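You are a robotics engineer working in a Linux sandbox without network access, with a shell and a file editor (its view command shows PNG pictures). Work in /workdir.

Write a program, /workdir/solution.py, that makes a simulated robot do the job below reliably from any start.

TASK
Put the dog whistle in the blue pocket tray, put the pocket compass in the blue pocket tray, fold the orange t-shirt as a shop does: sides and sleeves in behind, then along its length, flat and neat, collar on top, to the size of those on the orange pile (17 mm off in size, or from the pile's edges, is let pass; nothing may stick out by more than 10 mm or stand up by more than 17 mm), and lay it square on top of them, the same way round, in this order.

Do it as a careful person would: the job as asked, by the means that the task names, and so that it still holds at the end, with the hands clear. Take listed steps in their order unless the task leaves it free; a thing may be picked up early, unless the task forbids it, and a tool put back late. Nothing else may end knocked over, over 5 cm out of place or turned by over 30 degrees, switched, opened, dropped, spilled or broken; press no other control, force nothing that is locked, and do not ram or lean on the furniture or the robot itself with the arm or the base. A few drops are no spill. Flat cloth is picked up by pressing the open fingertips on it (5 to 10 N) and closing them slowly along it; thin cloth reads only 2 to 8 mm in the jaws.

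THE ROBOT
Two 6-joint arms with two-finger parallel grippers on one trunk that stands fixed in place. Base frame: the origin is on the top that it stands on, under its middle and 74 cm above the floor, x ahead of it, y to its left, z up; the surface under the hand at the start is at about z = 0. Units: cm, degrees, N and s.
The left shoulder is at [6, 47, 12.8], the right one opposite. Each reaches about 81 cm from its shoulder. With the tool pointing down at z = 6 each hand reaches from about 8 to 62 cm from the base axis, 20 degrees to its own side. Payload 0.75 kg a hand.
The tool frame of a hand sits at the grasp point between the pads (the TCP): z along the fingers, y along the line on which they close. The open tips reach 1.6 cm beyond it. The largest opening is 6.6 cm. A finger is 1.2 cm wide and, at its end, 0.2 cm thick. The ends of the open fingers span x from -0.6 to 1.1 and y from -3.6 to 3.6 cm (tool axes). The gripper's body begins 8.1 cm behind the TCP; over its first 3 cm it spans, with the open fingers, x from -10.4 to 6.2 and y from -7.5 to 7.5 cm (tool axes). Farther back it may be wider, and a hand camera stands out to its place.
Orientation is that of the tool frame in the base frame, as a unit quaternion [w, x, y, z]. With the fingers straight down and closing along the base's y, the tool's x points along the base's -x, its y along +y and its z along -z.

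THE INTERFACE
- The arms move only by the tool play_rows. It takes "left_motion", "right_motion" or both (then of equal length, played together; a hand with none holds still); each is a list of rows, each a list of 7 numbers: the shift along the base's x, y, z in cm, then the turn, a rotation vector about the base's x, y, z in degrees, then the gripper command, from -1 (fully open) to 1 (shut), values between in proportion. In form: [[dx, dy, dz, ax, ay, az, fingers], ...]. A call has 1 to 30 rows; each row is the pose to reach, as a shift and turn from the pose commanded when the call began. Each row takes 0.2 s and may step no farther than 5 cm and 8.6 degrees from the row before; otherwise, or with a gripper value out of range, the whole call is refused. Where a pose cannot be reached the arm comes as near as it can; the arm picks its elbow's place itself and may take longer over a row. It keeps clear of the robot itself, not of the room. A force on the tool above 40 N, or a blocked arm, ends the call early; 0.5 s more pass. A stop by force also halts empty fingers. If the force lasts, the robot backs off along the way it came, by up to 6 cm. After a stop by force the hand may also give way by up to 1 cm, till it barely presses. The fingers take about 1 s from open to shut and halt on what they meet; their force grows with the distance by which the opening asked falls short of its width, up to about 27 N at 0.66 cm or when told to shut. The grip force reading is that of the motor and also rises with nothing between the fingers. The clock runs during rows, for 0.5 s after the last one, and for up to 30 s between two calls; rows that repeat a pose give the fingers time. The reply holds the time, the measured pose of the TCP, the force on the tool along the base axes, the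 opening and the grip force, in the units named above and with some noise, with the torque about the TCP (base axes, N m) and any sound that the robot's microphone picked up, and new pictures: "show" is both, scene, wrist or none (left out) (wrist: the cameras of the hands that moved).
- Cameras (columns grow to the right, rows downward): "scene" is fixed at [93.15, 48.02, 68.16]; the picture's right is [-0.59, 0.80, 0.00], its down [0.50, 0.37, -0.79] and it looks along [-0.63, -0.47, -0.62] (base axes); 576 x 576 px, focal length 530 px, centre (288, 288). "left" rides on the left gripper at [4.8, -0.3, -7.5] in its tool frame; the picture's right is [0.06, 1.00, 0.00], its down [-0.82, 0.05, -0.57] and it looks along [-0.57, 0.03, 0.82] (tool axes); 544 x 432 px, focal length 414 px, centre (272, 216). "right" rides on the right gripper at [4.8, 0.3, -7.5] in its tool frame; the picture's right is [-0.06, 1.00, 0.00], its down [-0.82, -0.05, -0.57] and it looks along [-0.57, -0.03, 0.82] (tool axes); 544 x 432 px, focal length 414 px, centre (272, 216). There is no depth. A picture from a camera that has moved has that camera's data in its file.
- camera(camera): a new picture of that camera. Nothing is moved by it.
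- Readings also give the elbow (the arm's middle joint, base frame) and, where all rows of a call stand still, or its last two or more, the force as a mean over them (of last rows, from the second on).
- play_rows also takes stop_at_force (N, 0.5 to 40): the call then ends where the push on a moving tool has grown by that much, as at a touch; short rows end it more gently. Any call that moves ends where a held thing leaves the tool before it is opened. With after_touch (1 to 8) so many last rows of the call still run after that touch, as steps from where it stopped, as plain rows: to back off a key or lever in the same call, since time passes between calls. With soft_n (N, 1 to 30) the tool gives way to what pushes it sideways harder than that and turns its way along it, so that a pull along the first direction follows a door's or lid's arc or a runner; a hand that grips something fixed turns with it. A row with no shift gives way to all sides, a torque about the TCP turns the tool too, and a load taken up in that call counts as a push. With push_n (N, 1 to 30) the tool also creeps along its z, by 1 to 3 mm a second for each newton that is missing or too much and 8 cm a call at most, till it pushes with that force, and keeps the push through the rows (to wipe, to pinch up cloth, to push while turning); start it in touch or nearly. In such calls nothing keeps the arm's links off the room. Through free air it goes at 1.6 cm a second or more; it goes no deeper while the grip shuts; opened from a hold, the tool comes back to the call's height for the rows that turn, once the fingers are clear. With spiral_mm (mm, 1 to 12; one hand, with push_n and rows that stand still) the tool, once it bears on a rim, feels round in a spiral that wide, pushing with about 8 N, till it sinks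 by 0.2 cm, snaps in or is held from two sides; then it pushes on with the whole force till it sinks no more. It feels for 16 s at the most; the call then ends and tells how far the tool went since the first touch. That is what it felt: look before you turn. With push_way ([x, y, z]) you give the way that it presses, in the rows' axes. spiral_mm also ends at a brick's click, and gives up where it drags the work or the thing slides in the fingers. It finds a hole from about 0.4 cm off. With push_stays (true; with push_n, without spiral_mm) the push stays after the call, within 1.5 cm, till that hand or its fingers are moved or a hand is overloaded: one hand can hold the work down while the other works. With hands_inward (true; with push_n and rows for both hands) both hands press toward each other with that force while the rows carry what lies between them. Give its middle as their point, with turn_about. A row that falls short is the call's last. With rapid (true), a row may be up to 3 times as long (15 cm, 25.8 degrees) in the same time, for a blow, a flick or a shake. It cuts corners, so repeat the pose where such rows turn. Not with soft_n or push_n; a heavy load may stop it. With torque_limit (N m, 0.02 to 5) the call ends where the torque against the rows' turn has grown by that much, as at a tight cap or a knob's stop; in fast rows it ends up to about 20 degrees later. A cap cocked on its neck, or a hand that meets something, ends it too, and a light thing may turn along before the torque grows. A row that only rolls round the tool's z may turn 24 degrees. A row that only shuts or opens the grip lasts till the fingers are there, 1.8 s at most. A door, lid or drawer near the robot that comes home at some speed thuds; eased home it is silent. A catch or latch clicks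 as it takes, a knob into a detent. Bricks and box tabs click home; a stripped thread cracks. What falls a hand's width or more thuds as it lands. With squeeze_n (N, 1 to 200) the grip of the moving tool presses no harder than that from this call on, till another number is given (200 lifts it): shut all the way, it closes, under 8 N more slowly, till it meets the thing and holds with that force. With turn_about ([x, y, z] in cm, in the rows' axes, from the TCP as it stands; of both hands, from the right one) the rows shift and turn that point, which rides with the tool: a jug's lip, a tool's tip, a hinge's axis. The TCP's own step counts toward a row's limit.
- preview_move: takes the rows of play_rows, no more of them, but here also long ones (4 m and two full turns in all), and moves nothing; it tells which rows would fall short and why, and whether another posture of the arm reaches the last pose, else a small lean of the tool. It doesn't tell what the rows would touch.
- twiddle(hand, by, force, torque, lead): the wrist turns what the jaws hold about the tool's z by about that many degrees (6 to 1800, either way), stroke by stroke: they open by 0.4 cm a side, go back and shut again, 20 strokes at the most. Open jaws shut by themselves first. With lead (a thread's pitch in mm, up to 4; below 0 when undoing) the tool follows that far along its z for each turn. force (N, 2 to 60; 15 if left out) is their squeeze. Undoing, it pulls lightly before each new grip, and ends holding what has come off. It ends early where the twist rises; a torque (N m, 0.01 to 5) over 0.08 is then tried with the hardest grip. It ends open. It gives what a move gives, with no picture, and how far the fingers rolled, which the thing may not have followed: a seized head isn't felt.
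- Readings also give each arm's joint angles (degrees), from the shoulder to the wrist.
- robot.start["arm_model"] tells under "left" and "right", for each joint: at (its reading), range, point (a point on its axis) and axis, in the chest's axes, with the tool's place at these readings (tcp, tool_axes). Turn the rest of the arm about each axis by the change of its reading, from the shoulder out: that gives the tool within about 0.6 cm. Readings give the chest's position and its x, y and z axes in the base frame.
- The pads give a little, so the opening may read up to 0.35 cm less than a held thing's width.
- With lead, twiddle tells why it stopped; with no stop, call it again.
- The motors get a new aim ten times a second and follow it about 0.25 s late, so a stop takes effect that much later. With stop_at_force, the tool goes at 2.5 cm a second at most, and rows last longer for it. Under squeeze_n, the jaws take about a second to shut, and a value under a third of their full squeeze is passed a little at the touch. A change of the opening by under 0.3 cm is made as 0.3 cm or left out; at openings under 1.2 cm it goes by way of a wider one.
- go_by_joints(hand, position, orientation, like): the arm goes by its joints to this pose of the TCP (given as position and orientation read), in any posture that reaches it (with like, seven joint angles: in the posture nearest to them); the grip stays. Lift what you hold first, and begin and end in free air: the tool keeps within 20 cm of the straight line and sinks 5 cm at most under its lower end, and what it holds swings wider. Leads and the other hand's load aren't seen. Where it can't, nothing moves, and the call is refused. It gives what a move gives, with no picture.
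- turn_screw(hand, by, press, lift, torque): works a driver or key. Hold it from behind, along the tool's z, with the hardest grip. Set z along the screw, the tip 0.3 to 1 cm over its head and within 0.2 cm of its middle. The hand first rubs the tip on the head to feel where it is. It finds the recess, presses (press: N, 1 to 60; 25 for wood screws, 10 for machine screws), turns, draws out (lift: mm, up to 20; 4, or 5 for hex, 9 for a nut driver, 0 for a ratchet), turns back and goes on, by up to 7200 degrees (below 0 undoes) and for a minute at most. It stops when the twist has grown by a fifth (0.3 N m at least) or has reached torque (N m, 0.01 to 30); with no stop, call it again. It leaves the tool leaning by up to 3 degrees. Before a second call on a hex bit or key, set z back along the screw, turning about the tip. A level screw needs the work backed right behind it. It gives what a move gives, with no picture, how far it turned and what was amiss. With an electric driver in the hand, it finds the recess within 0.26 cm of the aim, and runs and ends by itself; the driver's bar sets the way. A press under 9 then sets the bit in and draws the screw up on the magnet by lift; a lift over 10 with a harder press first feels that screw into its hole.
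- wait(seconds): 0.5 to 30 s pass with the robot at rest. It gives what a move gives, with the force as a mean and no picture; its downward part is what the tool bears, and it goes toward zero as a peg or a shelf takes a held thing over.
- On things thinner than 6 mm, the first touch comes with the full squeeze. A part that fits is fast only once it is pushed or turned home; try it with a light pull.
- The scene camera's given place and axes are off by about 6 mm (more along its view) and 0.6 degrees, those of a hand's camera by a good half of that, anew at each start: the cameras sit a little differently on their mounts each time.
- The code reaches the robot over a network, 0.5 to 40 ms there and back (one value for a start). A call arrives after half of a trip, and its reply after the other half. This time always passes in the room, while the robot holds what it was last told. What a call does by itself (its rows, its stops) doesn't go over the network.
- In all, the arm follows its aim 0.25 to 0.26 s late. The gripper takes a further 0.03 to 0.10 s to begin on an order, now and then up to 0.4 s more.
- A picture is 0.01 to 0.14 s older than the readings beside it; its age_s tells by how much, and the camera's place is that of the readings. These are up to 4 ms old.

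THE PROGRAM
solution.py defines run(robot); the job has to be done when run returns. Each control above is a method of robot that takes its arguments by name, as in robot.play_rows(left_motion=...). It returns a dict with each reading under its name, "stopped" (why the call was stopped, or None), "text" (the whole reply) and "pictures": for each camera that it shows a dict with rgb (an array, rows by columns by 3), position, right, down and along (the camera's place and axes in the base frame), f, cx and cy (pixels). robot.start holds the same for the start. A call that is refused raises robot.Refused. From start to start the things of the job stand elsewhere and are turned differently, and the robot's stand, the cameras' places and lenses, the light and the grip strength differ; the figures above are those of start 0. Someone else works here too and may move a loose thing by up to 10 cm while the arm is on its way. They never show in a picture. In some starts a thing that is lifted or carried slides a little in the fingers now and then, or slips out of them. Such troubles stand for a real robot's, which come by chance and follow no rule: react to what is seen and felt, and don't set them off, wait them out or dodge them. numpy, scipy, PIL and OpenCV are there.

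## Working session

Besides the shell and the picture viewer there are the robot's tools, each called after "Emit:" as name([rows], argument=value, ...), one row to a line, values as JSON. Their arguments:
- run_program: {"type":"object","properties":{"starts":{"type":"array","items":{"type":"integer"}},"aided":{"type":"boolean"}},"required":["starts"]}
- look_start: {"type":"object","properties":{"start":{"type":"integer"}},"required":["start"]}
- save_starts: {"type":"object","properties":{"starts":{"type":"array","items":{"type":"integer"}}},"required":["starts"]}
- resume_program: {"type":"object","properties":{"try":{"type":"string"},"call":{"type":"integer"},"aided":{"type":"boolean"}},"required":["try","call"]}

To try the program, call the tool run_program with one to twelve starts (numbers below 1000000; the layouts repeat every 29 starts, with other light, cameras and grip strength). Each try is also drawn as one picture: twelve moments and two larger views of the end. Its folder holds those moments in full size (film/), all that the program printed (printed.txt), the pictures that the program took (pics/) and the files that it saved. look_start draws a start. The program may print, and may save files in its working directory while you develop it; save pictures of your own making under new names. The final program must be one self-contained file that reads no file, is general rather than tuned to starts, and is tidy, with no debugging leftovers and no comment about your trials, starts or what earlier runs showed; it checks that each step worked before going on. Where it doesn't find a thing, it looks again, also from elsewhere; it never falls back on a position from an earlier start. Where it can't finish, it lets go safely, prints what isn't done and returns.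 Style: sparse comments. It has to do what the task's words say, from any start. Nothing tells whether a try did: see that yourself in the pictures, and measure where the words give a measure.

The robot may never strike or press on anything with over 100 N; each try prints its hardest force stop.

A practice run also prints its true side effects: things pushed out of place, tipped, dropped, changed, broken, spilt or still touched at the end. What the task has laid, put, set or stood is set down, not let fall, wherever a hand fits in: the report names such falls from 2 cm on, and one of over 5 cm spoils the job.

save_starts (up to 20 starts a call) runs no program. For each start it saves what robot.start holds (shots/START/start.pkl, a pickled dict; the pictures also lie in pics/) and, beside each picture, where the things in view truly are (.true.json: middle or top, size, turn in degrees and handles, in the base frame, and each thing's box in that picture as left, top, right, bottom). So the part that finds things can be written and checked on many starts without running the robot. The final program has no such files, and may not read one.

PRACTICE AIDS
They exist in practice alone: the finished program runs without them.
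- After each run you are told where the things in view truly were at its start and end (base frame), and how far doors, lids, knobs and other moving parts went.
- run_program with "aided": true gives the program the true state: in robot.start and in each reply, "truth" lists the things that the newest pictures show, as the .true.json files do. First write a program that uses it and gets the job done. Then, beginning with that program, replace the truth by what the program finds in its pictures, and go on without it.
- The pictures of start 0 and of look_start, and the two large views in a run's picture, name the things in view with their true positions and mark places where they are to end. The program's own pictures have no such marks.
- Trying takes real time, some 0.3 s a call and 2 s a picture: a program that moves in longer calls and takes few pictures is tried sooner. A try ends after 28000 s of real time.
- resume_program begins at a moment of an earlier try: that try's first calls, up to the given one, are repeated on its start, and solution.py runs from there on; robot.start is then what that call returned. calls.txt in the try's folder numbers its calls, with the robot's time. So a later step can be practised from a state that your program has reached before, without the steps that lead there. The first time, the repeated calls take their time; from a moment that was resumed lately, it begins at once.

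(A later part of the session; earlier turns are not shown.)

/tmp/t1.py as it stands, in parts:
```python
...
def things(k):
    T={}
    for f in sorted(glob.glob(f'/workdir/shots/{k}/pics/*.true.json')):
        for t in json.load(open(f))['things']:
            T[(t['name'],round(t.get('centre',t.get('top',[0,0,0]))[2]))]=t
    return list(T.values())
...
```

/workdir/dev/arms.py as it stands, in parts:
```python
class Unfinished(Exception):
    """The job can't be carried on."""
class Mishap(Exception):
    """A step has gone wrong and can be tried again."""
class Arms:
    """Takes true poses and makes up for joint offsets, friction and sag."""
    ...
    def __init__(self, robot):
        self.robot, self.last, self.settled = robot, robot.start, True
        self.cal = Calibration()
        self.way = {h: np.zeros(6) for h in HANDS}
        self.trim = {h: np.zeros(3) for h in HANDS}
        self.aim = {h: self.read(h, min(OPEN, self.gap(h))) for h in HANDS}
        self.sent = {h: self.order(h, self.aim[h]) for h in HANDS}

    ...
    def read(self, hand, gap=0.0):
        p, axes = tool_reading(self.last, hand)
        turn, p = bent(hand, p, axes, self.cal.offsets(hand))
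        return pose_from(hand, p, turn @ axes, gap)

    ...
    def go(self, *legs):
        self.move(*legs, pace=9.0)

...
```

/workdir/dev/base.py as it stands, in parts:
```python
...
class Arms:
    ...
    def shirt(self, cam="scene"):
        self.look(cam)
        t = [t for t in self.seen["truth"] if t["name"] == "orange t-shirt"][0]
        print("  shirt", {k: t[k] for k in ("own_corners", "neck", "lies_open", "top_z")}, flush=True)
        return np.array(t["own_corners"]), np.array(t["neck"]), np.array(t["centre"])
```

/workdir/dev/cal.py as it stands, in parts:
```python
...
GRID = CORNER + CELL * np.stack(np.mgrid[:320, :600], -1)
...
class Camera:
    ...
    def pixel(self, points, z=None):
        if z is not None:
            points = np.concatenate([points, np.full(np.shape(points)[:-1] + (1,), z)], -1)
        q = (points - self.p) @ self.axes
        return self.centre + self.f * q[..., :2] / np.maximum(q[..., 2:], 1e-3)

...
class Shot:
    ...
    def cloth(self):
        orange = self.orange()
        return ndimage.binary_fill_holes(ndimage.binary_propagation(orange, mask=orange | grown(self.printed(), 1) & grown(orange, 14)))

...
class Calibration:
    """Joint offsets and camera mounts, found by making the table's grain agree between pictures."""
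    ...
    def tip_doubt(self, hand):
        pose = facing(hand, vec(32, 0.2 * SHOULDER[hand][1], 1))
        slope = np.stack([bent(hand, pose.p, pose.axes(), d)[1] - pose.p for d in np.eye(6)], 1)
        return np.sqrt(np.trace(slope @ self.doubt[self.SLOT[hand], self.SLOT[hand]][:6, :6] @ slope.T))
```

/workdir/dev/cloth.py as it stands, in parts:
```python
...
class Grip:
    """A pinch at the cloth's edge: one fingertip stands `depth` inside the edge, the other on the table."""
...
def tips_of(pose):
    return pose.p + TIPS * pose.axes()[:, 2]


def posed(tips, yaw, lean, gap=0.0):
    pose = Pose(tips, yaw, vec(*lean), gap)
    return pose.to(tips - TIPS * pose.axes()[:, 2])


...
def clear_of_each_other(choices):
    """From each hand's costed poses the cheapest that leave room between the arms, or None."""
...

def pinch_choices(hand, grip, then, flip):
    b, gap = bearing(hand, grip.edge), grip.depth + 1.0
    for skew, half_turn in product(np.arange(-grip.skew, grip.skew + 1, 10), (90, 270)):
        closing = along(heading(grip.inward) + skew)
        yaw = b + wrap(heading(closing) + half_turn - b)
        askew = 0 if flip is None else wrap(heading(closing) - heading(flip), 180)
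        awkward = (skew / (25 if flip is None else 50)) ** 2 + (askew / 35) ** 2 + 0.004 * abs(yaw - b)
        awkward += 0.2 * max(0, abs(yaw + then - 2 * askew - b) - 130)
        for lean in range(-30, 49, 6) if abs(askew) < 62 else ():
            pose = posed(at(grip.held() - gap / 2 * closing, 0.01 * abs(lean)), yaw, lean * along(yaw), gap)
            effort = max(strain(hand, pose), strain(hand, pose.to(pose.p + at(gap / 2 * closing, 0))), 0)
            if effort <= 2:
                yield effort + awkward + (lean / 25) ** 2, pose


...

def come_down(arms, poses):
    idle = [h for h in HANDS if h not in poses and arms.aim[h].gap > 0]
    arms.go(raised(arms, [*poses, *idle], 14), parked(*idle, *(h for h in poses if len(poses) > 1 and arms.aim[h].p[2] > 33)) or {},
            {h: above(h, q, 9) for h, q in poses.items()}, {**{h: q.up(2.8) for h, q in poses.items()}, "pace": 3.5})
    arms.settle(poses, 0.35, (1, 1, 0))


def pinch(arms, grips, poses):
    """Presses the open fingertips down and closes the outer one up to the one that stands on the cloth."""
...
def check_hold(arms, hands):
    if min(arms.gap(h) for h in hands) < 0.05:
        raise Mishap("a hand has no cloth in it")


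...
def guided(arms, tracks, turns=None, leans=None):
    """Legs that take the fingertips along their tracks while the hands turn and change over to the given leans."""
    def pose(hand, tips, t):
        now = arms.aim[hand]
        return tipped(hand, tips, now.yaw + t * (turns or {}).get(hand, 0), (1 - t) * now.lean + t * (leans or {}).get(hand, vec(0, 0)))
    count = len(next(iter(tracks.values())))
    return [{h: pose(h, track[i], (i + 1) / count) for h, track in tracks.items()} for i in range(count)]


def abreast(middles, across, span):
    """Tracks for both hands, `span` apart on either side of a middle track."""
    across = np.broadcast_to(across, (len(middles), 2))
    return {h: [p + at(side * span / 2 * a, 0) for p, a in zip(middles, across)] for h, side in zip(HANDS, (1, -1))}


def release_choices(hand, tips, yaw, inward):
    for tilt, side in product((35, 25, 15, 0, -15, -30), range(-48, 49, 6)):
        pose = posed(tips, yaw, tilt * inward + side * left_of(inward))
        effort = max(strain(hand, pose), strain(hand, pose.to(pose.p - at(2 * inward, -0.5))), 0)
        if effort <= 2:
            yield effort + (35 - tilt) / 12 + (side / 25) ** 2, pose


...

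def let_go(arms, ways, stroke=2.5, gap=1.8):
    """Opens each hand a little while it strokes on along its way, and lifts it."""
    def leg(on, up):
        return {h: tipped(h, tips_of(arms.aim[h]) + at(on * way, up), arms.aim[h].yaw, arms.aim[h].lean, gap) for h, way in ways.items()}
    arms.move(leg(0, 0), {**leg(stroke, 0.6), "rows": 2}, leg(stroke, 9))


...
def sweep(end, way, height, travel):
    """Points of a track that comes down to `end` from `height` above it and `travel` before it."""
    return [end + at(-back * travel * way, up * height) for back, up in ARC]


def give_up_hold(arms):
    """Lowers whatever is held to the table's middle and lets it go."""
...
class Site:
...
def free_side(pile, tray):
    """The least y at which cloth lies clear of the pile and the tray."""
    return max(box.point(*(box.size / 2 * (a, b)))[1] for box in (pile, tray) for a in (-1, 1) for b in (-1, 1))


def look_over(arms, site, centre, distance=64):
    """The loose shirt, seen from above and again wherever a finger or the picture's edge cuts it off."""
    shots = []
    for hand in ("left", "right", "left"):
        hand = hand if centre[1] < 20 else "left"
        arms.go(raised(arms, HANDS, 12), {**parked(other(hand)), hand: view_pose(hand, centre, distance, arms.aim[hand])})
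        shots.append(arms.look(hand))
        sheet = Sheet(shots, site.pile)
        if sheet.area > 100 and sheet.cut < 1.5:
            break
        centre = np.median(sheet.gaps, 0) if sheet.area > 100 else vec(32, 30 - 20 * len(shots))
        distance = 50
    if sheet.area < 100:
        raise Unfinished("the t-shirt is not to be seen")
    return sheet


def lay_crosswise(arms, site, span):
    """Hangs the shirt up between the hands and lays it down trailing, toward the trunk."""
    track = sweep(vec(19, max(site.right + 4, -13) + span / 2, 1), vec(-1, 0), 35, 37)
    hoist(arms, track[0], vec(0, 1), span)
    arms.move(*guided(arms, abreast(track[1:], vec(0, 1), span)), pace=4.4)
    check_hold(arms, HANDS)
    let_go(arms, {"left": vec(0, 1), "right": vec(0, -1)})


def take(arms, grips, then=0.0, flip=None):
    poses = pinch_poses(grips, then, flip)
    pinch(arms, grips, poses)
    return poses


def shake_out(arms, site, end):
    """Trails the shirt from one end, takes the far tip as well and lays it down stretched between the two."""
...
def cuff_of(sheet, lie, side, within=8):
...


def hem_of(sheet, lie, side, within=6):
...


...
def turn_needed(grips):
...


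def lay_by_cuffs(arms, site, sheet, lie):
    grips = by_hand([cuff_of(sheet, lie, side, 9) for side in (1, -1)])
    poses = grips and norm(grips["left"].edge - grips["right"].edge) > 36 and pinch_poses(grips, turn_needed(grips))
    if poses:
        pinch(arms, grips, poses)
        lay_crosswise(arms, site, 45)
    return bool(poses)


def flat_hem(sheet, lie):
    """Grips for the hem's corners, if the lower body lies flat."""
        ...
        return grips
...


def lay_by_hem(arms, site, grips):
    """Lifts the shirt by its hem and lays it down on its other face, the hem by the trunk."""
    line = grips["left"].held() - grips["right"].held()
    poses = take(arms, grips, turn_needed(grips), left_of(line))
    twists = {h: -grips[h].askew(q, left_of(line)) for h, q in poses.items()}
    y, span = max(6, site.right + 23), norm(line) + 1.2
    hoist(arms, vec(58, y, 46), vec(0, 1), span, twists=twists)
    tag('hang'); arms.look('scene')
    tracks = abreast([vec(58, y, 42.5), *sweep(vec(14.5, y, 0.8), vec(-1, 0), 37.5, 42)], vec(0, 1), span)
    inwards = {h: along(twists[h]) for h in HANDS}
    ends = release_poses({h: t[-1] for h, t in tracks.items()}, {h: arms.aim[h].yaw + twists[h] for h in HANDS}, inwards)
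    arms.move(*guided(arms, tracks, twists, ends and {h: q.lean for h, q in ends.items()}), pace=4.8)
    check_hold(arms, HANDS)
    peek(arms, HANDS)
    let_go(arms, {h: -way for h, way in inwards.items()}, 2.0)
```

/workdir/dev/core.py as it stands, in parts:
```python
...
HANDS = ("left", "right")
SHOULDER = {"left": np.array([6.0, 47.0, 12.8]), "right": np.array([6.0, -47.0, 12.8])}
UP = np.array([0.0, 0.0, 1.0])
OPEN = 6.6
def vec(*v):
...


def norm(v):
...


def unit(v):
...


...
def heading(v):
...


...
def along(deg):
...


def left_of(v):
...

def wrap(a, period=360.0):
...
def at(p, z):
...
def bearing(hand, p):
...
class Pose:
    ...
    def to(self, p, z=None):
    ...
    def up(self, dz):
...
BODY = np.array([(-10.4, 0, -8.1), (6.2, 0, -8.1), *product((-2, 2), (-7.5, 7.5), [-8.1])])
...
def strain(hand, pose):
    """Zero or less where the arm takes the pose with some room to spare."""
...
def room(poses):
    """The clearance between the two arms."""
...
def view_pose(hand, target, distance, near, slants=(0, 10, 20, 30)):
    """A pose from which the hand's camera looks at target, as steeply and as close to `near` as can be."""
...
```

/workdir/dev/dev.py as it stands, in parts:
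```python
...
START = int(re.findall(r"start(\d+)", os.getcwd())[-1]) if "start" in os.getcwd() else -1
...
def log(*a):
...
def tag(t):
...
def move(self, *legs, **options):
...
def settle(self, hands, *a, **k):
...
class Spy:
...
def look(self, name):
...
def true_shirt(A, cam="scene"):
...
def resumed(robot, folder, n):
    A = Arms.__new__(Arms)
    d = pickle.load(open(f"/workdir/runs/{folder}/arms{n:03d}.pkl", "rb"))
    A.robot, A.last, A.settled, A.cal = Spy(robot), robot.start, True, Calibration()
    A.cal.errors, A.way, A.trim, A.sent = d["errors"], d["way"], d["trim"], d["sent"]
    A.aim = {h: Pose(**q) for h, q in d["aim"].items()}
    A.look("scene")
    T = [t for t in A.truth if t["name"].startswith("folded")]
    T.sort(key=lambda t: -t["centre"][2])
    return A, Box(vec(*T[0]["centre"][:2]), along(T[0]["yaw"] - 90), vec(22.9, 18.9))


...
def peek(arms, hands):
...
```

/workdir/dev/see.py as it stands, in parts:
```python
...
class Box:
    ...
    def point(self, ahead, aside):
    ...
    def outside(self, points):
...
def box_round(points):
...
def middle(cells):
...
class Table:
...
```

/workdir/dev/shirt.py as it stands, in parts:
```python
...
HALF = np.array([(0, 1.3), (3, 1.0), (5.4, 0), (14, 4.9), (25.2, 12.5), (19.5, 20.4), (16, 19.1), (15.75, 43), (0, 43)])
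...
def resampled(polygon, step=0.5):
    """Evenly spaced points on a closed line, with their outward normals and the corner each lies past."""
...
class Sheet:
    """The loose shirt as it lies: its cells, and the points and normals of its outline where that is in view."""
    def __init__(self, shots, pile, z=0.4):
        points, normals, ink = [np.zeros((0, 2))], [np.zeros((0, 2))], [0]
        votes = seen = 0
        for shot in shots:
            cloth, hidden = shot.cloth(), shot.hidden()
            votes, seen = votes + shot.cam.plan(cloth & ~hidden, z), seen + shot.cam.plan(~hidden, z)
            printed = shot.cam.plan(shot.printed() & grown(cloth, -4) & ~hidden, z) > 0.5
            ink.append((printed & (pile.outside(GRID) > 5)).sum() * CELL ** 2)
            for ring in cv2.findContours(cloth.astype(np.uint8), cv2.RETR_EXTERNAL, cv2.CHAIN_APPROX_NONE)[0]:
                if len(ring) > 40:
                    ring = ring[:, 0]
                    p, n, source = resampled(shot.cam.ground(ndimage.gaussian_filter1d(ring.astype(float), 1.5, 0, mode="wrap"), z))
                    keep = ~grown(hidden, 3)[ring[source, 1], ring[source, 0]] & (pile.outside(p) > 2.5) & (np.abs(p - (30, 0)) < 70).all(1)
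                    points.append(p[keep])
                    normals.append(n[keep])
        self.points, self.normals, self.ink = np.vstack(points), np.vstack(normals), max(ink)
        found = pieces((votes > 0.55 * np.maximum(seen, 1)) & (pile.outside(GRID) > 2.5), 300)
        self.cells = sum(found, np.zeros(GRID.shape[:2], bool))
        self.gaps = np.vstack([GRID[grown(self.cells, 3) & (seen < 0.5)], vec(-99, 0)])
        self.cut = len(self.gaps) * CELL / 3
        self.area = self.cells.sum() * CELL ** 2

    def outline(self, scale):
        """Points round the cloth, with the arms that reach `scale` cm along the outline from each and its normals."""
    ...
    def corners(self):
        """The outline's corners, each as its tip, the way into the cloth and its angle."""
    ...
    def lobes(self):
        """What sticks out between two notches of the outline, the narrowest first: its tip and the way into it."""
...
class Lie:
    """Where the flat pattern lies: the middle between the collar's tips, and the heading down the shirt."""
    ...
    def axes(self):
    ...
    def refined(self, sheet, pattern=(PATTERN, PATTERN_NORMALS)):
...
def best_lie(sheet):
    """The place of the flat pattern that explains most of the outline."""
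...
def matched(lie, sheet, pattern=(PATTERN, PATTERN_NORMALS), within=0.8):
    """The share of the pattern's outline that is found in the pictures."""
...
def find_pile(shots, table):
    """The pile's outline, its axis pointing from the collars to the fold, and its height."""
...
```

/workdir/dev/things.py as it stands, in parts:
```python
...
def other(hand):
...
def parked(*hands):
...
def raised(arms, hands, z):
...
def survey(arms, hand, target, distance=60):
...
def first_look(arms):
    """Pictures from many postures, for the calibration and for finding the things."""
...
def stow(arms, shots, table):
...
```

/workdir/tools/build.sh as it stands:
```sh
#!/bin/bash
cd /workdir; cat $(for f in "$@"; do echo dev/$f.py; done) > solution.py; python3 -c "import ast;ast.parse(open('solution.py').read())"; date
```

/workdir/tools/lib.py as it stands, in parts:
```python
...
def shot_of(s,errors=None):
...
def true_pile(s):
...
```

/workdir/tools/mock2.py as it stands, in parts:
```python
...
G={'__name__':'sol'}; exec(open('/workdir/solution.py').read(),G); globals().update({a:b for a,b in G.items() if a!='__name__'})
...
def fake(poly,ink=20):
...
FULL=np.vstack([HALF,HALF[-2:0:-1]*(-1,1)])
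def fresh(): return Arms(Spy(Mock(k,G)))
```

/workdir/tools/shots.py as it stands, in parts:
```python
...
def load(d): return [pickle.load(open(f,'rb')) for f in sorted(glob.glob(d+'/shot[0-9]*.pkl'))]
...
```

View /workdir/view/a.png

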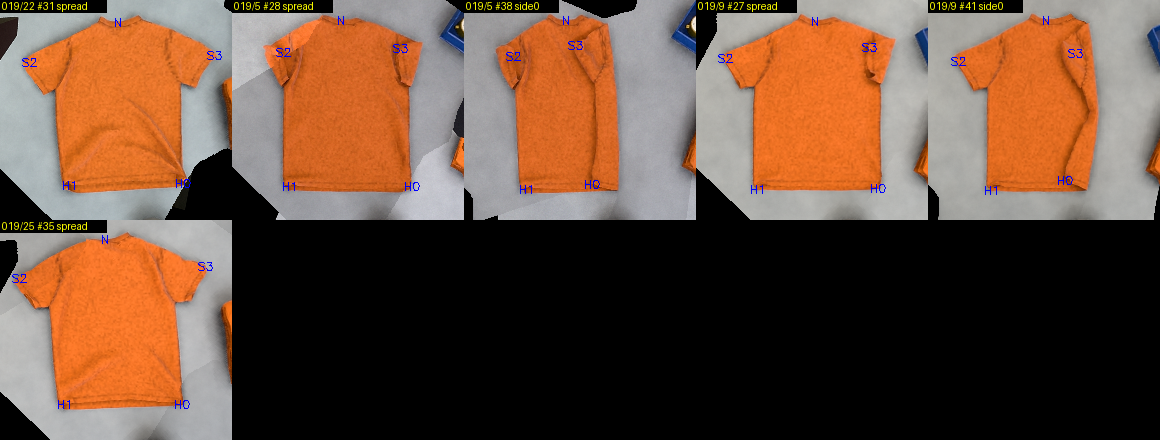

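```bash
cd /workdir && export OMP_NUM_THREADS=1 && cp dev/cloth.py dev/cloth_019.py && cp dev/fold.py dev/fold_019.py && python3 - <<'E'
s=open('dev/cloth.py').read()
old=s[s.index("def pinch_choices"):s.index("def come_down")]
new='''def in_the_way(pose, obstacles):
    """How much nearer than it should the hand comes to things on the table, given as boxes with their heights."""
    fingers = [(x, side * (pose.gap / 2 + out), z) for side in (1, -1) for x, out, z in ((0, 0.3, 1.6), (-1, 1.6, -2), (1, 1.6, -2), (0, 3, -5))]
    points = pose.p + np.vstack([fingers, BODY]) @ pose.axes().T
    return max((np.minimum(height + 1 - points[:, 2], 0.7 - box.outside(points[:, :2])).max() for box, height in obstacles), default=0)


def effort(arms, hand, pose, shift):
    """Zero where the hand can easily go from the pose by `shift`."""
    for q in (pose, pose.to(pose.p + shift)):
        if strain(hand, q) > 2:
            return np.inf
    return max(0, *(max(strain(hand, q), 3 * in_the_way(q, arms.obstacles.values())) for q in (pose, pose.to(pose.p + shift))))


def pinch_choices(arms, hand, grip, then, flip):
    b, gap = bearing(hand, grip.edge), grip.depth + 1.0
    for skew, half_turn in product(np.arange(-grip.skew, grip.skew + 1, 10), (90, 270)):
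        closing = along(heading(grip.inward) + skew)
        yaw = b + wrap(heading(closing) + half_turn - b)
        askew = 0 if flip is None else wrap(heading(closing) - heading(flip), 180)
        awkward = (skew / (25 if flip is None else 50)) ** 2 + (askew / 35) ** 2 + 0.004 * abs(yaw - b)
        awkward += 0.2 * max(0, abs(yaw + then - 2 * askew - b) - 130)
        for lean in range(-30, 49, 6) if abs(askew) < 62 or grip.skew < 20 else ():
            pose = posed(at(grip.held() - gap / 2 * closing, 0.01 * abs(lean)), yaw, lean * along(yaw), gap)
            cost = effort(arms, hand, pose, at(gap / 2 * closing, 0))
            if cost <= 2:
                yield cost + awkward + (lean / 25) ** 2, pose


def pinch_poses(arms, grips, then=0.0, flip=None):
    """Poses with both fingertips on the table, from which the cloth can be turned by `then` and flipped along `flip`."""
    return clear_of_each_other({h: list(pinch_choices(arms, h, g, then, flip)) for h, g in grips.items()})


'''
s=s.replace(old,new)
old=s[s.index("def release_choices"):s.index("def let_go")]
new='''def release_choices(arms, hand, tips, yaw, inward, most):
    for tilt, side in product(range(most, -31, -10), range(-48, 49, 6)):
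        pose = posed(tips, yaw, tilt * inward + side * left_of(inward))
        cost = effort(arms, hand, pose, at(-2 * inward, 0.5))
        if cost <= 2:
            yield cost + (most - tilt) / 12 + (side / 25) ** 2, pose


def release_poses(arms, ends, yaws, inwards, most=35):
    """Poses that point the fingers toward the cloth as far as can be, so that what they hold falls flat."""
    return clear_of_each_other({h: list(release_choices(arms, h, ends[h], yaws[h], inwards[h], most)) for h in ends})


'''
s=s.replace(old,new)
s=s.replace("poses = pinch_poses(grips, then, flip)","poses = pinch_poses(arms, grips, then, flip)").replace("pinch_poses(grips, turn_needed(grips))","pinch_poses(arms, grips, turn_needed(grips))")
s=s.replace("ends = release_poses({h: t[-1]","ends = release_poses(arms, {h: t[-1]")
s=s.replace("""    tag('hang'); arms.look('scene')
""","").replace("""    peek(arms, HANDS)
    let_go(arms, {h: -way for h, way in inwards.items()}, 2.0)""","""    let_go(arms, {h: -way for h, way in inwards.items()}, 2.0)""")
old=s[s.index("def look_over"):s.index("def lay_crosswise")]
new='''def look_over(arms, site, centre, distance=64, z=0.4):
    """The loose shirt, seen from above by both hands and again wherever a finger or the picture's edge cuts it off."""
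    shots = []
    for hand in ("left", "right", "left", "right"):
        hand = hand if centre[1] < 20 else "left"
        arms.go(raised(arms, HANDS, 12), {**parked(other(hand)), hand: view_pose(hand, centre, distance, arms.aim[hand])})
        shots.append(arms.look(hand))
        sheet = Sheet(shots, site.pile, z)
        if sheet.area < 100:
            centre = vec(32, 30 - 20 * len(shots))
        elif len(sheet.gaps) > 1:
            centre, distance = np.median(sheet.gaps, 0), min(distance, 50)
        elif len(shots) > 1 or centre[1] >= 20:
            break
    if sheet.area < 100:
        raise Unfinished("the t-shirt is not to be seen")
    return sheet


'''
s=s.replace(old,new)
open('dev/cloth.py','w').write(s)
a=open('dev/arms.py').read()
a=a.replace("self.cal = Calibration()\n","self.cal, self.obstacles = Calibration(), {}\n")
open('dev/arms.py','w').write(a)
d=open('dev/dev.py').read()
d=d.replace("    A.cal.errors, A.way","    A.obstacles = {}\n    A.cal.errors, A.way")
open('dev/dev.py','w').write(d)
h=open('dev/shirt.py').read()
h=h.replace("self.points, self.normals, self.ink = np.vstack(points), np.vstack(normals), max(ink)","self.shots, self.points, self.normals, self.ink = shots, np.vstack(points), np.vstack(normals), max(ink)")
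open('dev/shirt.py','w').write(h)
E
cat > dev/fold.py <<'E'


def page_turn(start, end, rise=0.7, count=8):
    """A track over a fold line, low enough not to lift what stays on the table."""
    height = rise * norm((end - start)[:2]) / 2 + 0.6
    return [start + (end - start) * (1 - np.cos(a)) / 2 + height * np.sin(a) * UP for a in np.linspace(0, np.pi, count + 1)[1:]]


def mirrored(v, normal):
    return v - 2 * (v @ normal) * normal


def rotated(v, by):
    return norm(v) * along(heading(v) + by)


def turn_over(arms, grips, way, tracks, turn=0.0, tilt=35, gap=1.8, stroke=2.0):
    """Pinches the cloth and takes it along the tracks, so that it is flipped along `way` and then turned; false if out of reach."""
    poses = pinch_poses(arms, grips, turn, way)
    if not poses:
        return False
    turns = {h: turn - 2 * grips[h].askew(q, way) for h, q in poses.items()}
    inwards = {h: rotated(mirrored(grips[h].closing(q), way), turn) for h, q in poses.items()}
    final = release_poses(arms, {h: t[-1] for h, t in tracks.items()}, {h: q.yaw + turns[h] for h, q in poses.items()}, inwards, tilt)
    if not final:
        return False
    log('* turn', {h: (round(q.yaw), q.lean.round(), round(turns[h]), final[h].lean.round()) for h, q in poses.items()})
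    pinch(arms, grips, poses)
    if PEEK: peek(arms, grips)
    legs = guided(arms, tracks, turns, {h: q.lean for h, q in final.items()})
    if PEEK:
        arms.move(*legs[:5], pace=3.2); peek(arms, grips); legs = legs[5:]
    arms.move(*legs, pace=3.2)
    arms.settle(poses, 0.4, (1, 1, 0))
    check_hold(arms, poses)
    if PEEK: peek(arms, grips)
    let_go(arms, {h: -inward for h, inward in inwards.items()}, stroke, gap)
    return True


PEEK = []


def fold_side(arms, sheet, lie, side, at_cuff, at_hem):
    """Folds one side with its sleeve over the back, at the given distances from the shirt's middle."""
    across, down = lie.axes() * [[side], [1]]
    sleeve = [c for c in sheet.corners() if (c[0] - lie.top) @ down < 26 and (c[0] - lie.top) @ across > 16]
    points = sheet.outline(1)[0]
    points = points[(points - lie.top) @ down < 26]
    cuff = max(sleeve, key=lambda c: c[0] @ (across - 0.3 * down), default=(points[(points @ across).argmax()], -across))
    hem = hem_of(sheet, lie, side)
    if hem is None:
        raise Mishap("the side does not lie flat")
    own = HANDS[int(across[1] < 0)]
    grips = {own: Grip(*cuff[:2]), other(own): Grip(hem[0], -unit(across + down))}
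    lines = {own: lie.top + at_cuff * across, other(own): lie.top + at_hem * across}
    tracks = {h: page_turn(at(g.held(), 0.3), at(lines[h] + mirrored(g.held() - lines[h], across), 1.0)) for h, g in grips.items()}
    if not turn_over(arms, grips, -across, tracks):
        raise Mishap("the side is out of reach")


def slide_cloth(arms, moves):
    """Presses the fingertips on the cloth and draws it over the table; `moves` gives each hand's start and end."""
    def choices(hand, start, end):
        for roll, lean in product(range(-40, 41, 20), range(-12, 49, 6)):
            yaw = bearing(hand, start) + roll
            pose = posed(at(start, 0.3), yaw, lean * along(yaw), 3.0)
            cost = effort(arms, hand, pose, at(end - start, 0))
            if cost <= 2:
                yield cost + (roll / 40) ** 2 + (lean / 25) ** 2, pose
    poses = clear_of_each_other({h: list(choices(h, *m)) for h, m in moves.items()})
    if not poses:
        raise Mishap("the cloth is out of reach")
    come_down(arms, poses)
    ends = {h: q.to(q.p + at(moves[h][1] - moves[h][0], 0)) for h, q in poses.items()}
    arms.move({h: q.up(0.1) for h, q in poses.items()}, {**poses, "rows": 3}, {**ends, "pace": 1.5}, ends, push_n=4, push_way=[0, 0, -1])
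    arms.move(raised(arms, HANDS, 10))


def strip_of(sheet, down):
    """The box round the cloth, with its axis near `down`."""
    box = box_round(GRID[sheet.cells])
    if abs(box.axis @ down) < 0.7:
        box = Box(box.centre, left_of(box.axis), box.size[::-1])
    return replace(box, axis=box.axis * np.sign(box.axis @ down))


def reach_of(sheet, box, aside=None, ahead=None):
    """The least and greatest extent of the cloth along the box at `aside`, or across it at `ahead`."""
    local = box.local(GRID[sheet.cells])
    k, place = (1, aside) if ahead is None else (0, ahead)
    run = local[np.abs(local[:, k] - place) < 1, 1 - k]
    if not len(run):
        raise Mishap("the shirt is not folded straight")
    return np.percentile(run, 0.5), np.percentile(run, 99.5)


def end_grips(sheet, box, end, askew, depth=3.0, inset=2.4, behind=None):
    """Grips at both corners of one end of the box, closing `askew` to its axis."""
    grips = {}
    for h, edge, side in zip(HANDS, reach_of(sheet, box, ahead=end * (box.size[0] / 2 - 5)), (1, -1)):
        aside = edge + inset * side
        ahead = reach_of(sheet, box, aside)[end > 0] - end * inset / np.tan(np.radians(max(askew, 38))) if behind is None else end * (box.size[0] / 2 - behind)
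        inward = -end * np.cos(np.radians(askew)) * box.axis + side * np.sin(np.radians(askew)) * left_of(box.axis)
        grips[h] = Grip(box.point(ahead, aside) - depth * inward, inward, depth, 10)
    return grips


def fold_length(arms, sheet, strip, askew, short=3.4):
    """Folds the hem up to the shoulders."""
    grips = end_grips(sheet, strip, 1, askew)
    line = strip.point(short / 2, 0)
    spreads = {h: 0.4 * side * left_of(strip.axis) for h, side in zip(HANDS, (-1, 1))}
    tracks = {h: page_turn(at(g.held() + spreads[h], 0.3), at(line + mirrored(g.held() + spreads[h] - line, strip.axis), 2.0)) for h, g in grips.items()}
    if not turn_over(arms, grips, -strip.axis, tracks):
        raise Mishap("the hem is out of reach")


PILE = vec(22.9, 18.9)
PILE_TOP = 4.2


def lay_on_pile(arms, grips, packet, pile, tilt):
    """Lifts the packet by one end and lays it on the pile with its other face up."""
    held = {h: packet.local(g.held()) for h, g in grips.items()}
    ahead, aside = np.mean(list(held.values()), 0)
    end, span = np.sign(ahead), abs(held["left"][1] - held["right"][1]) + 1.0
    hang, way = packet.size[0] / 2 + abs(ahead), -end * packet.axis
    start = at(packet.point(ahead, aside), 0.3)
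    rise = [start + at(0.9 * (1 - np.cos(a)) * hang * way, np.sin(a) * hang) for a in np.radians((20, 45, 75))]
    lay = sweep(at(pile.point(ahead, 0), PILE_TOP + 1.6), end * pile.axis, hang + 1.5, hang + 2.5)
    turn = wrap(heading(pile.axis) - heading(-packet.axis))
    middles = [*rise, at(0.5 * (rise[-1] + lay[0]), lay[0][2] + 1), *lay]
    acrosses = [rotated(left_of(-packet.axis), turn * min(1, i / 4)) for i in range(len(middles))]
    if not turn_over(arms, grips, way, abreast(middles, acrosses, span), turn, tilt, 3.0, 2.5):
        raise Mishap("the pile is out of reach")


def ring_of(box, step=1.0):
    return resampled(np.array([box.point(*(box.size / 2 * s)) for s in ((1, 1), (1, -1), (-1, -1), (-1, 1))]), step)[:2]


def see_pile(arms, guess, z=3.4):
    """The pile's place, from a look straight down on it."""
    pattern = ring_of(Box(vec(0, 0), vec(0, 1), PILE), 0.5)
    nowhere = Box(vec(-99, 0), vec(1, 0), vec(0, 0))
    shots = []
    for distance in (44, 54):
        shots.append(survey(arms, "right", guess.centre, distance))
        sheet = Sheet(shots, nowhere, z)
        lie = max((Lie(guess.centre + shift, heading(guess.axis)).refined(sheet, pattern) for shift in product((-3, 0, 3), repeat=2)),
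                  key=lambda lie: matched(lie, sheet, pattern))
        if matched(lie, sheet, pattern) > 0.6:
            return Box(lie.top, along(lie.turn), PILE)
    raise Mishap("the pile is not where it should be")


def between(a, b, t):
    return Box(a.centre + t * (b.centre - a.centre), rotated(a.axis, t * wrap(heading(b.axis) - heading(a.axis))), a.size)


def clearance(box, others):
    posts = [box.outside(p) - r for p, r in ((vec(0, 0), 5), (SHOULDER["right"][:2], 10))]
    return min(*posts, *(min(o.outside(ring_of(box, 2)[0]).min(), box.outside(ring_of(o, 2)[0]).min()) for o in others))


def route(start, goal, others):
    """Places for the pile to pass on its way, so that it keeps clear of the other things."""
    def cost(stops):
        legs = list(zip([start, *stops], stops))
        tight = sum(max(0, 2 - clearance(between(a, b, t), others)) ** 2 for a, b in legs for t in np.linspace(0, 1, 7)) / len(legs)
        return sum(norm(b.centre - a.centre) + 1 for a, b in legs) + 4 * tight
    half = between(start, goal, 0.5)
    return min([[goal]] + [[replace(half, centre=half.centre + shift), goal] for shift in product(range(-12, 13, 4), repeat=2)], key=cost)


def slide_pile(arms, pile, goal, others, top=PILE_TOP):
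    """Presses the open fingertips on the pile and steers it over the table."""
    stops = [pile, *route(pile, goal, others)]
    yaws = heading(pile.axis) + np.unwrap([heading(b.axis) - heading(pile.axis) for b in stops], period=360)
    tips = [at(box.point(0, 0), top) for box in stops]
    lean = min(range(-24, 49, 4), key=lambda l: abs(l) + 5 * max(0, *(strain("right", posed(p, yaw, l * along(yaw), OPEN)) for p, yaw in zip(tips, yaws))))
    poses = [{"right": posed(p, yaw, lean * along(yaw), OPEN)} for p, yaw in zip(tips, yaws)]
    log('* slide', [b.centre for b in stops], lean)
    come_down(arms, poses[0])
    arms.move({"right": poses[0]["right"].up(0.1)}, {**poses[0], "rows": 4}, *({**q, "pace": 1.8} for q in poses[1:]), poses[-1], push_n=5, push_way=[0, 0, -1])
    arms.go(raised(arms, ["right"], 18))
E
cat > dev/e16.py <<'E'


ORDER = [0, 5, 6, 9, 10, 21, 22, 25, 26, 2, 7, 8]
K = ORDER.index(START % 29) if START % 29 in ORDER else 0


def see(A, site, name, centre, distance=64, z=0.4):
    tag(name)
    sheet = look_over(A, site, centre, distance, z)
    true_shirt(A)
    return sheet


def stereo(A, name, centre):
    tag(name)
    A.go(raised(A, HANDS, 16), parked('left'))
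    for dy in (-7, 7):
        q = view_pose('right', centre + (0, dy), 42, A.aim['right'])
        A.go({'right': q}); A.look('right')
    true_shirt(A)


def flatten(A, site, centre):
    rng, cuffs = np.random.default_rng(1), 0
    for attempt in range(4):
        sheet = see(A, site, f'flat{attempt}', centre, 64 if attempt else 46)
        lie = best_lie(sheet)
        log('* area', round(sheet.area), 'cut', round(sheet.cut), 'ink', round(sheet.ink), 'lie', lie.top, round(lie.turn), 'match', round(matched(lie, sheet), 2), 't', A.last['clock'])
        centre = vec(32, 12)
        try:
            hem = attempt and flat_hem(sheet, lie)
            if hem and abs(wrap(lie.turn)) < 60:
                log('* hem lay')
                lay_by_hem(A, site, hem)
                return
            if cuffs < 2 and not hem and sheet.ink < 10 and matched(lie, sheet) > 0.33 and lay_by_cuffs(A, site, sheet, lie):
                log('* cuffs')
                cuffs += 1
                continue
            cuffs = 0
            ends = sheet.lobes()[:1] if attempt == 0 else [c for c in (cuff_of(sheet, lie, s) for s in (1, -1)) if c is not None and matched(lie, sheet) > 0.33]
            ends = [e for e in ends if pinch_poses(A, {'left': Grip(*e[:2])})] or [e for e in sheet.corners() if pinch_poses(A, {'left': Grip(*e[:2])})]
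            end = min(ends, key=lambda e: e[0][1]) if hem or sheet.ink >= 10 else ends[rng.integers(len(ends))]
            log('* shake', end[0])
            shake_out(A, site, end)
        except Mishap as e:
            log('* MISHAP', e)
            give_up_hold(A)
    raise Unfinished('not flat')


def log_pile(A, box):
    A.look('right')
    T = sorted([t for t in A.truth if t['name'].startswith('folded')], key=lambda t: -t['centre'][2])
    log('* pile seen', box.centre, round(heading(box.axis), 1), 'true', [(t['centre'][:2], t['yaw'] - 90) for t in T])


def twice(A, step):
    try:
        step()
    except Mishap as e:
        log('* MISHAP', e)
        give_up_hold(A)
        step()


def folding(A, site, tray):
    def right():
        sheet = see(A, site, 'spread', vec(33, 8))
        A.lie = lie = best_lie(sheet)
        log('* spread', round(sheet.area), 'ink', round(sheet.ink), 'lie', lie.top, round(lie.turn), 'match', round(matched(lie, sheet), 2))
        if abs(wrap(lie.turn - 180)) > 25 or sheet.ink > 10:
            raise Unfinished('face up')
        fold_side(A, sheet, lie, -1, 9.5, 8.7)
    twice(A, right)
    see(A, site, 'side0', vec(33, 8))
    goal = Lie(vec(56.5, 1), 180)
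    slide_cloth(A, {h: (A.lie.place(uv), goal.place(uv)) for h, uv in (('left', (-6.5, 37)), ('right', (-6.5, 8)))})

    def left():
        sheet = see(A, site, 'slid', vec(33, 3))
        pattern = np.vstack([HALF, [(-8.8, 43), (-8.8, 2), (-5.4, 0), (-3, 1)]])
        A.lie = lie = goal.refined(sheet, resampled(pattern)[:2])
        log('* slid', lie, round(matched(lie, sheet, resampled(pattern)[:2]), 2))
        loc = lie.local(GRID[sheet.cells])
        edge = [np.percentile(loc[np.abs(loc[:, 1] - v) < 3, 0], 0.3) for v in (12, 38)]
        log('* right edge', edge)
        fold_side(A, sheet, lie, 1, edge[0] + 17.6 + 0.7, edge[1] + 17.6 - 0.1)
    twice(A, left)

    def length():
        sheet = see(A, site, 'side1', vec(33, 1), 56, 1.0)
        A.strip = strip = strip_of(sheet, A.lie.axes()[1])
        log('* strip', strip, sheet.area)
        fold_length(A, sheet, strip, (0, 40)[K % 2])
    twice(A, length)
    sheet = see(A, site, 'packet', A.strip.point(-10, 0), 46, 1.5)
    packet = strip_of(sheet, A.strip.axis)
    log('* packet', packet, sheet.area)
    tag('pile')
    A.go(parked('left'))
    home = see_pile(A, site.pile); log_pile(A, home)
    goal = Box(packet.point(packet.size[0] / 2 + 14, 0), -packet.axis, PILE)
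    slide_pile(A, home, goal, [tray, packet])
    pile = see_pile(A, goal); log_pile(A, pile)
    A.obstacles['pile'] = pile, PILE_TOP
    PEEK.append(1)
    style = K % 3
    if style == 2:
        grips = end_grips(sheet, packet, -1, 70, 3.0, 2.8, 5.2)
    elif style == 1:
        grips = end_grips(sheet, packet, -1, 45, 3.6, 2.6, 5.2)
    elif K % 2 == 0:
        grips = end_grips(sheet, packet, -1, 0, 4.2, 2.2, 5.4)
    else:
        grips = end_grips(sheet, packet, 1, 0, 3.0, 2.2)
        A.obstacles.pop('pile')
    log('* style', style, K, grips)
    lay_on_pile(A, grips, packet, pile, 45)
    A.obstacles.pop('pile', 0)
    stereo(A, 'piled', pile.centre)
    slide_pile(A, pile, home, [tray], 5.6)
    stereo(A, 'back', home.centre)


def trial(robot):
    A = Arms(Spy(robot))
    tag('cal')
    shots = first_look(A)
    log('errors', A.cal.errors, np.round([A.cal.tip_doubt(h) for h in HANDS], 2))
    table = Table(shots)
    pile = find_pile(shots, table)
    pile = replace(pile, axis=pile.axis * np.sign(pile.axis[0]))
    tag('stow')
    tray = stow(A, shots, table)
    site = Site(pile, table.edge, free_side(pile, tray))
    A.obstacles = {'pile': (pile, PILE_TOP), 'tray': (tray, 2.8)}
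    log('*', site)
    pickle.dump([vars(b) for b in (pile, tray)] + [table.edge], open('site.pkl', 'wb'))
    flatten(A, site, middle(Sheet([s for s in shots if s.cam.p[2] > 35], pile).cells))
    folding(A, site, tray)
E
tools/build.sh core cal arms see things shirt cloth fold dev e16
cat > /tmp/t16.py <<'E'
exec(open('/workdir/tools/mock2.py').read())
G['peek']=lambda *a:None
import time
pile=Box(vec(24.2,-27.4),along(-13),PILE);tray=Box(vec(51.2,-25.1),along(71),vec(15,10))
def T(name,f):
    A=fresh();A.obstacles={'pile':(pile,4.2),'tray':(tray,2.8)};A.go(parked(*HANDS));t=time.time()
    try: f(A);print(name,'ok',A.last['clock'],round(time.time()-t,1))
    except Exception as e: print(name,'FAIL',repr(e))
for y in (6,9,12):
    lie=Lie(vec(55,y),180);T(f'right{y}',lambda A:fold_side(A,fake(lie.place(FULL)),lie,-1,9.5,8.7))
    goal=Lie(vec(56.5,1),180);T('slide',lambda A:slide_cloth(A,{h:(lie.place(uv),goal.place(uv)) for h,uv in (('left',(-6.5,37)),('right',(-6.5,8)))}))
half=np.vstack([HALF,[(-8.8,43),(-8.8,2),(-5.4,0),(-3,1)]])
for y in (1,3): 
    lie=Lie(vec(56.5,y),180);T(f'left{y}',lambda A:fold_side(A,fake(lie.place(half)),lie,1,9.5,8.7))
sh=fake(goal.place(np.array([(5.4,0),(8.8,2),(8.8,44),(-8.8,44),(-8.8,2),(-5.4,0)])));strip=strip_of(sh,vec(-1,0))
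for a in (0,40): T(f'len{a}',lambda A:fold_length(A,sh,strip,a))
sh=fake(goal.place(np.array([(5.4,0),(9.3,2),(9.3,23),(-9.3,23),(-9.3,2),(-5.4,0)])));packet=strip_of(sh,vec(-1,0))
g=Box(packet.point(packet.size[0]/2+14,0),-packet.axis,PILE);print(g)
T('slide',lambda A:slide_pile(A,pile,g,[tray,packet]))
T('slideback',lambda A:slide_pile(A,g,pile,[tray]))
pile=g
for args in ((-1,70,3.0,2.8,5.2),(-1,45,3.6,2.6,5.2),(-1,0,4.2,2.2,5.4),(1,0,3.0,2.2)):
    T(str(args),lambda A:(args[0]>0 and A.obstacles.pop('pile'),lay_on_pile(A,end_grips(sh,packet,*args),packet,g,45)))
E
python3 /tmp/t16.py 2>&1 | cut -c1-260
```

```text
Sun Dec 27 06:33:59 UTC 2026
* turn {'right': (0, array([0., 0.]), -1, array([18., 25.])), 'left': (-15, array([ 0., -0.]), 30, array([ 15., -32.]))}
right6 ok 12.9 1.9
   strain right 3 [47.2 -0.1  4.7] [59. 56. 35. -1. 77.  1.]
slide ok 7.9 0.3
* turn {'right': (0, array([0., 0.]), -1, array([36., 25.])), 'left': (-15, array([ 0., -0.]), 30, array([ 15., -32.]))}
right9 ok 12.7 1.9
   strain right 3 [47.1  2.8  4.7] [59. 56. 35. -2. 70.  1.]
slide ok 8.3 0.5
right12 FAIL Mishap('the side is out of reach')
   strain right 3 [47.   5.7  4.7] [59. 58. 34. -2. 64.  1.]
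slide ok 8.9 0.3
* turn {'left': (0, array([ 0., -0.]), 0, array([  6., -15.])), 'right': (45, array([17., 17.]), -90, array([18., 18.]))}
left1 ok 12.9 1.6
* turn {'left': (0, array([ 0., -0.]), 0, array([12., -5.])), 'right': (45, array([21., 21.]), -90, array([12., 37.]))}
left3 ok 12.9 1.7
* turn {'left': (-90, array([  0., -24.]), 0, array([ -5., -24.])), 'right': (100, array([-4., 24.]), -20, array([-10.,  32.]))}
len0 ok 12.4 1.3
* turn {'left': (-120, array([ -9., -16.]), 60, array([-18., -38.])), 'right': (120, array([-12.,  21.]), -60, array([-15.,  43.]))}
len40 ok 12.8 1.2
Box(centre=array([19.5,  1. ]), axis=array([ 1., -0.]), size=array([22.9, 18.9]))
* slide [array([ 24.2, -27.4]), array([ 17.9, -13.2]), array([19.5,  1. ])] 0
slide ok 9.2 0.6
* slide [array([19.5,  1. ]), array([ 24.2, -27.4])] 0
slideback ok 9.4 0.4
* turn {'left': (-30, array([10., -6.]), -120, array([ 22., -39.])), 'right': (30, array([10.,  6.]), 120, array([22., 39.]))}
(-1, 70, 3.0, 2.8, 5.2) FAIL Mishap('the arms would meet')
* turn {'left': (-55, array([ 10., -15.]), -70, array([ 37., -26.])), 'right': (55, array([10., 15.]), 70, array([30., 36.]))}
(-1, 45, 3.6, 2.6, 5.2) ok 14.5 1.1
* turn {'left': (90, array([  0., -18.]), 0, array([45., -6.])), 'right': (80, array([ 3., 18.]), 20, array([40., 31.]))}
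   strain left 3 [23.8  9.1 19.4] [  48.   10.   87.   22.   83. -167.]
   strain left 7 [23.7  9.2 19.4] [  45.    5.   94.   24.   73. -171.]
   strain left 11 [23.5  9.3 19.4] [  43.    0.  101.   27.   64. -175.]
   strain left 15 [23.4  9.4 19.4] [ 40.  -4. 108.  32.  55. 179.]
   strain left 8 [23.2  9.5 19.3] [ 37.  -7. 115.  39.  47. 172.]
(-1, 0, 4.2, 2.2, 5.4) ok 17.6 1.2
* turn {'left': (-90, array([ -0., -18.]), 0, array([-45., -18.])), 'right': (100, array([-4., 24.]), -20, array([-41.,  26.]))}
(1, 0, 3.0, 2.2) ok 17.4 1.7
```

```bash
cd /workdir && export OMP_NUM_THREADS=1 && python3 - <<'E'
s=open('dev/cloth.py').read()
s=s.replace("""    return clear_of_each_other({h: list(pinch_choices(arms, h, g, then, flip)) for h, g in grips.items()})""",
"""    swings = {h: wrap(bearing(h, goals[h]) - bearing(h, g.edge)) if goals else 0 for h, g in grips.items()}
    return clear_of_each_other({h: list(pinch_choices(arms, h, g, then - swings[h], flip)) for h, g in grips.items()})""")
s=s.replace("def pinch_poses(arms, grips, then=0.0, flip=None):","def pinch_poses(arms, grips, then=0.0, flip=None, goals=None):")
s=s.replace("awkward += 0.2 * max(0, abs(yaw + then - 2 * askew - b) - 130)","awkward += 0.2 * max(0, abs(yaw + then - 2 * askew - b) - 135)")
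s=s.replace("""    return [{h: pose(h, track[i], (i + 1) / count) for h, track in tracks.items()} for i in range(count)]
""","""    return [roomy({h: pose(h, track[i], (i + 1) / count) for h, track in tracks.items()}) for i in range(count)]


def roomy(poses):
    \"\"\"Leans two hands away from each other about their fingertips till there is room between them.\"\"\"
    for _ in range(12):
        if len(poses) < 2 or room(poses) > 2:
            break
        poses = {h: posed(tips_of(q), q.yaw, q.lean + 3 * unit((poses[other(h)].p - q.p)[:2]), q.gap) for h, q in poses.items()}
    return poses
""")
open('dev/cloth.py','w').write(s)
f=open('dev/fold.py').read()
f=f.replace("poses = pinch_poses(arms, grips, turn, way)","poses = pinch_poses(arms, grips, turn, way, {h: t[-1] for h, t in tracks.items()})")
open('dev/fold.py','w').write(f)
E
tools/build.sh core cal arms see things shirt cloth fold dev e16; python3 /tmp/t16.py 2>&1 | cut -c1-260 | tail -22
cat > /tmp/p1.py <<'E'
exec(open('/workdir/tools/lib.py').read())
class Fk: pass
for d in sorted(glob.glob('/workdir/runs/019_start*')):
    S=load(d)
    for i,s in enumerate(S):
        if s['cam']=='right' and s['tag']=='cal' and s['truth'] and any(t['name'].startswith('folded') for t in s['truth']):
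            sh=shot_of(s,S[-1]['errors']);tp=true_pile(s)
            if sh.cam.p[2]<45 or norm(sh.cam.pixel(tp.centre,4)-sh.cam.centre)>120: continue
            pattern=ring_of(Box(vec(0,0),vec(0,1),PILE),.5)
            sheet=Sheet([sh],Box(vec(-99,0),vec(1,0),vec(0,0)),3.4)
            lie=max((Lie(tp.centre+1+shift,heading(tp.axis)+4).refined(sheet,pattern) for shift in product((-3,0,3),repeat=2)),key=lambda l:matched(l,sheet,pattern))
            T=[t for t in s['truth'] if t['name'].startswith('folded')]
            print(d[-7:],i,sh.cam.p,round(matched(lie,sheet,pattern),2),[(t['centre'][2],tp.local(vec(*t['centre'][:2]))-tp.local(lie.top),round(t['yaw']-90-lie.turn,1)) for t in T])
E
python3 /tmp/p1.py
```

```text
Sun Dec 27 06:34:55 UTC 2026
* turn {'left': (0, array([ 0., -0.]), 0, array([  6., -15.])), 'right': (45, array([17., 17.]), -90, array([18., 18.]))}
left1 ok 12.9 1.6
* turn {'left': (0, array([ 0., -0.]), 0, array([12., -5.])), 'right': (55, array([14., 20.]), -110, array([17., 19.]))}
   strain right 3 [14.1 17.9  4.6] [ 59.  57.  35. -14.  68.  35.]
left3 ok 14.5 1.6
* turn {'left': (90, array([  0., -18.]), 0, array([ -5., -24.])), 'right': (90, array([-0., 18.]), 0, array([ 5., 12.]))}
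len0 ok 11.9 1.3
* turn {'left': (-120, array([ -9., -16.]), 60, array([-18., -38.])), 'right': (120, array([-12.,  21.]), -60, array([-15.,  43.]))}
len40 ok 12.8 1.1
Box(centre=array([19.5,  1. ]), axis=array([ 1., -0.]), size=array([22.9, 18.9]))
* slide [array([ 24.2, -27.4]), array([ 17.9, -13.2]), array([19.5,  1. ])] 0
slide ok 9.2 0.6
* slide [array([19.5,  1. ]), array([ 24.2, -27.4])] 0
slideback ok 9.4 0.4
* turn {'left': (-30, array([10., -6.]), -120, array([ 22., -39.])), 'right': (30, array([10.,  6.]), 120, array([22., 39.]))}
(-1, 70, 3.0, 2.8, 5.2) FAIL Mishap('the arms would meet')
* turn {'left': (-55, array([ 10., -15.]), -70, array([ 37., -26.])), 'right': (55, array([10., 15.]), 70, array([30., 36.]))}
(-1, 45, 3.6, 2.6, 5.2) ok 14.5 1.1
* turn {'left': (-90, array([ -0., -18.]), 0, array([ 45., -30.])), 'right': (80, array([ 4., 24.]), 20, array([40., 31.]))}
(-1, 0, 4.2, 2.2, 5.4) ok 14.5 1.1
* turn {'left': (-90, array([ -0., -18.]), 0, array([-45., -18.])), 'right': (100, array([-4., 24.]), -20, array([-41.,  26.]))}
(1, 0, 3.0, 2.2) ok 17.4 1.7
```

```bash
cd /workdir && export OMP_NUM_THREADS=1 && sed -i 's/>120: continue/>190: continue/; s/sh.cam.p\[2\]<45/sh.cam.p[2]<40/; s/ and s\[.tag.\]==.cal. and/ and/' /tmp/p1.py && python3 /tmp/p1.py | head -30
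cat > /tmp/t17.py <<'E'
exec(open('/tmp/t16.py').read().split("for y in (6,9,12)")[0])
goal=Lie(vec(56.5,1),180)
sh=fake(goal.place(np.array([(5.4,0),(9.3,2),(9.3,23),(-9.3,23),(-9.3,2),(-5.4,0)])));packet=strip_of(sh,vec(-1,0))
pile=g=Box(packet.point(packet.size[0]/2+14,0),-packet.axis,PILE)
old=G['guided']
def gd(*a):
    L=old(*a)
    for l in L: print({h:(q.p,round(q.yaw),q.lean) for h,q in l.items()},round(room(l),1))
    return L
G['guided']=gd
T('a',lambda A:lay_on_pile(A,end_grips(sh,packet,-1,70,3.0,2.8,5.2),packet,g,45))
E
python3 /tmp/t17.py
```

```text
_start0 83 [ 27.8 -20.4  44.4] 0.4 [(3.1, array([-1. ,  1.1]), np.float64(-4.7)), (1.0, array([-2.2,  0.8]), np.float64(-8.7))]
_start0 85 [ 24.  -28.8  44.6] 0.4 [(3.1, array([-0.9,  1.2]), np.float64(-4.7)), (1.0, array([-2. ,  1.3]), np.float64(-7.7))]
start10 22 [ 19.1 -16.5  49.6] 0.62 [(3.1, array([0.4, 0.6]), np.float64(1.2)), (1.0, array([-0.7,  0.6]), np.float64(-1.8))]
start10 25 [ 18.8 -16.4  50. ] 0.63 [(3.1, array([0.3, 0.6]), np.float64(1.1)), (1.0, array([-0.7,  0.6]), np.float64(-1.9))]
_start2 22 [ 19.4 -15.7  49.5] 0.64 [(3.1, array([0.1, 0. ]), np.float64(-0.4)), (1.0, array([-0.9, -0.3]), np.float64(-2.4))]
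start21 11 [ 51.4 -28.7  42.1] 0.36 [(3.1, array([ 0.6, -0.5]), np.float64(0.2)), (1.0, array([-0.6, -1. ]), np.float64(-1.8))]
start21 13 [ 51.3 -28.6  42.5] 0.49 [(3.1, array([ 0.6, -0. ]), np.float64(0.8)), (1.0, array([-0.5, -0.6]), np.float64(-1.2))]
start21 14 [ 51.2 -28.6  42.6] 0.49 [(3.1, array([ 0.6, -0. ]), np.float64(0.7)), (1.0, array([-0.5, -0.5]), np.float64(-1.3))]
start21 22 [ 19.7 -15.6  50.3] 0.52 [(3.1, array([-0.4, -0.2]), np.float64(-2.6)), (1.0, array([-1.6, -0.8]), np.float64(-4.6))]
start21 25 [ 18.1 -15.9  50.6] 0.52 [(3.1, array([-0.4, -0.2]), np.float64(-3.0)), (1.0, array([-1.5, -0.8]), np.float64(-5.0))]
start21 79 [ 28.5 -14.1  45.1] 0.49 [(3.1, array([0.8, 0.1]), np.float64(-1.2)), (1.0, array([-0.4, -1.2]), np.float64(-4.2))]
start21 81 [ 30.7 -27.6  45.5] 0.49 [(3.1, array([0.6, 0.2]), np.float64(-3.7)), (1.0, array([-0.4, -0.8]), np.float64(-6.7))]
start22 25 [ 18.6 -15.2  49.8] 0.52 [(3.1, array([-1.7, -0.2]), np.float64(-0.7)), (1.0, array([-3. , -1.1]), np.float64(-3.7))]
start25 19 [ 36.7 -17.2  52.2] 0.45 [(3.1, array([-1.7,  0.9]), np.float64(1.3)), (1.0, array([-2.9, -0.1]), np.float64(-1.7))]
start25 27 [ 18.7 -16.   50.4] 0.52 [(3.1, array([-1.1,  0.2]), np.float64(0.1)), (1.0, array([-2.4, -0.7]), np.float64(-2.9))]
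start26 76 [ 27.9 -14.6  45.2] 0.4 [(3.1, array([-1.1,  0.3]), np.float64(3.2)), (1.0, array([-2.2, -0.9]), np.float64(-0.8))]
start26 78 [ 28.3 -24.3  45.2] 0.46 [(3.1, array([0.5, 0.6]), np.float64(-0.2)), (1.0, array([-0.4, -0.6]), np.float64(-3.2))]
* turn {'left': (-30, array([10., -6.]), -120, array([ 22., -39.])), 'right': (30, array([10.,  6.]), 120, array([22., 39.]))}
a FAIL Mishap('the arms would meet')
```

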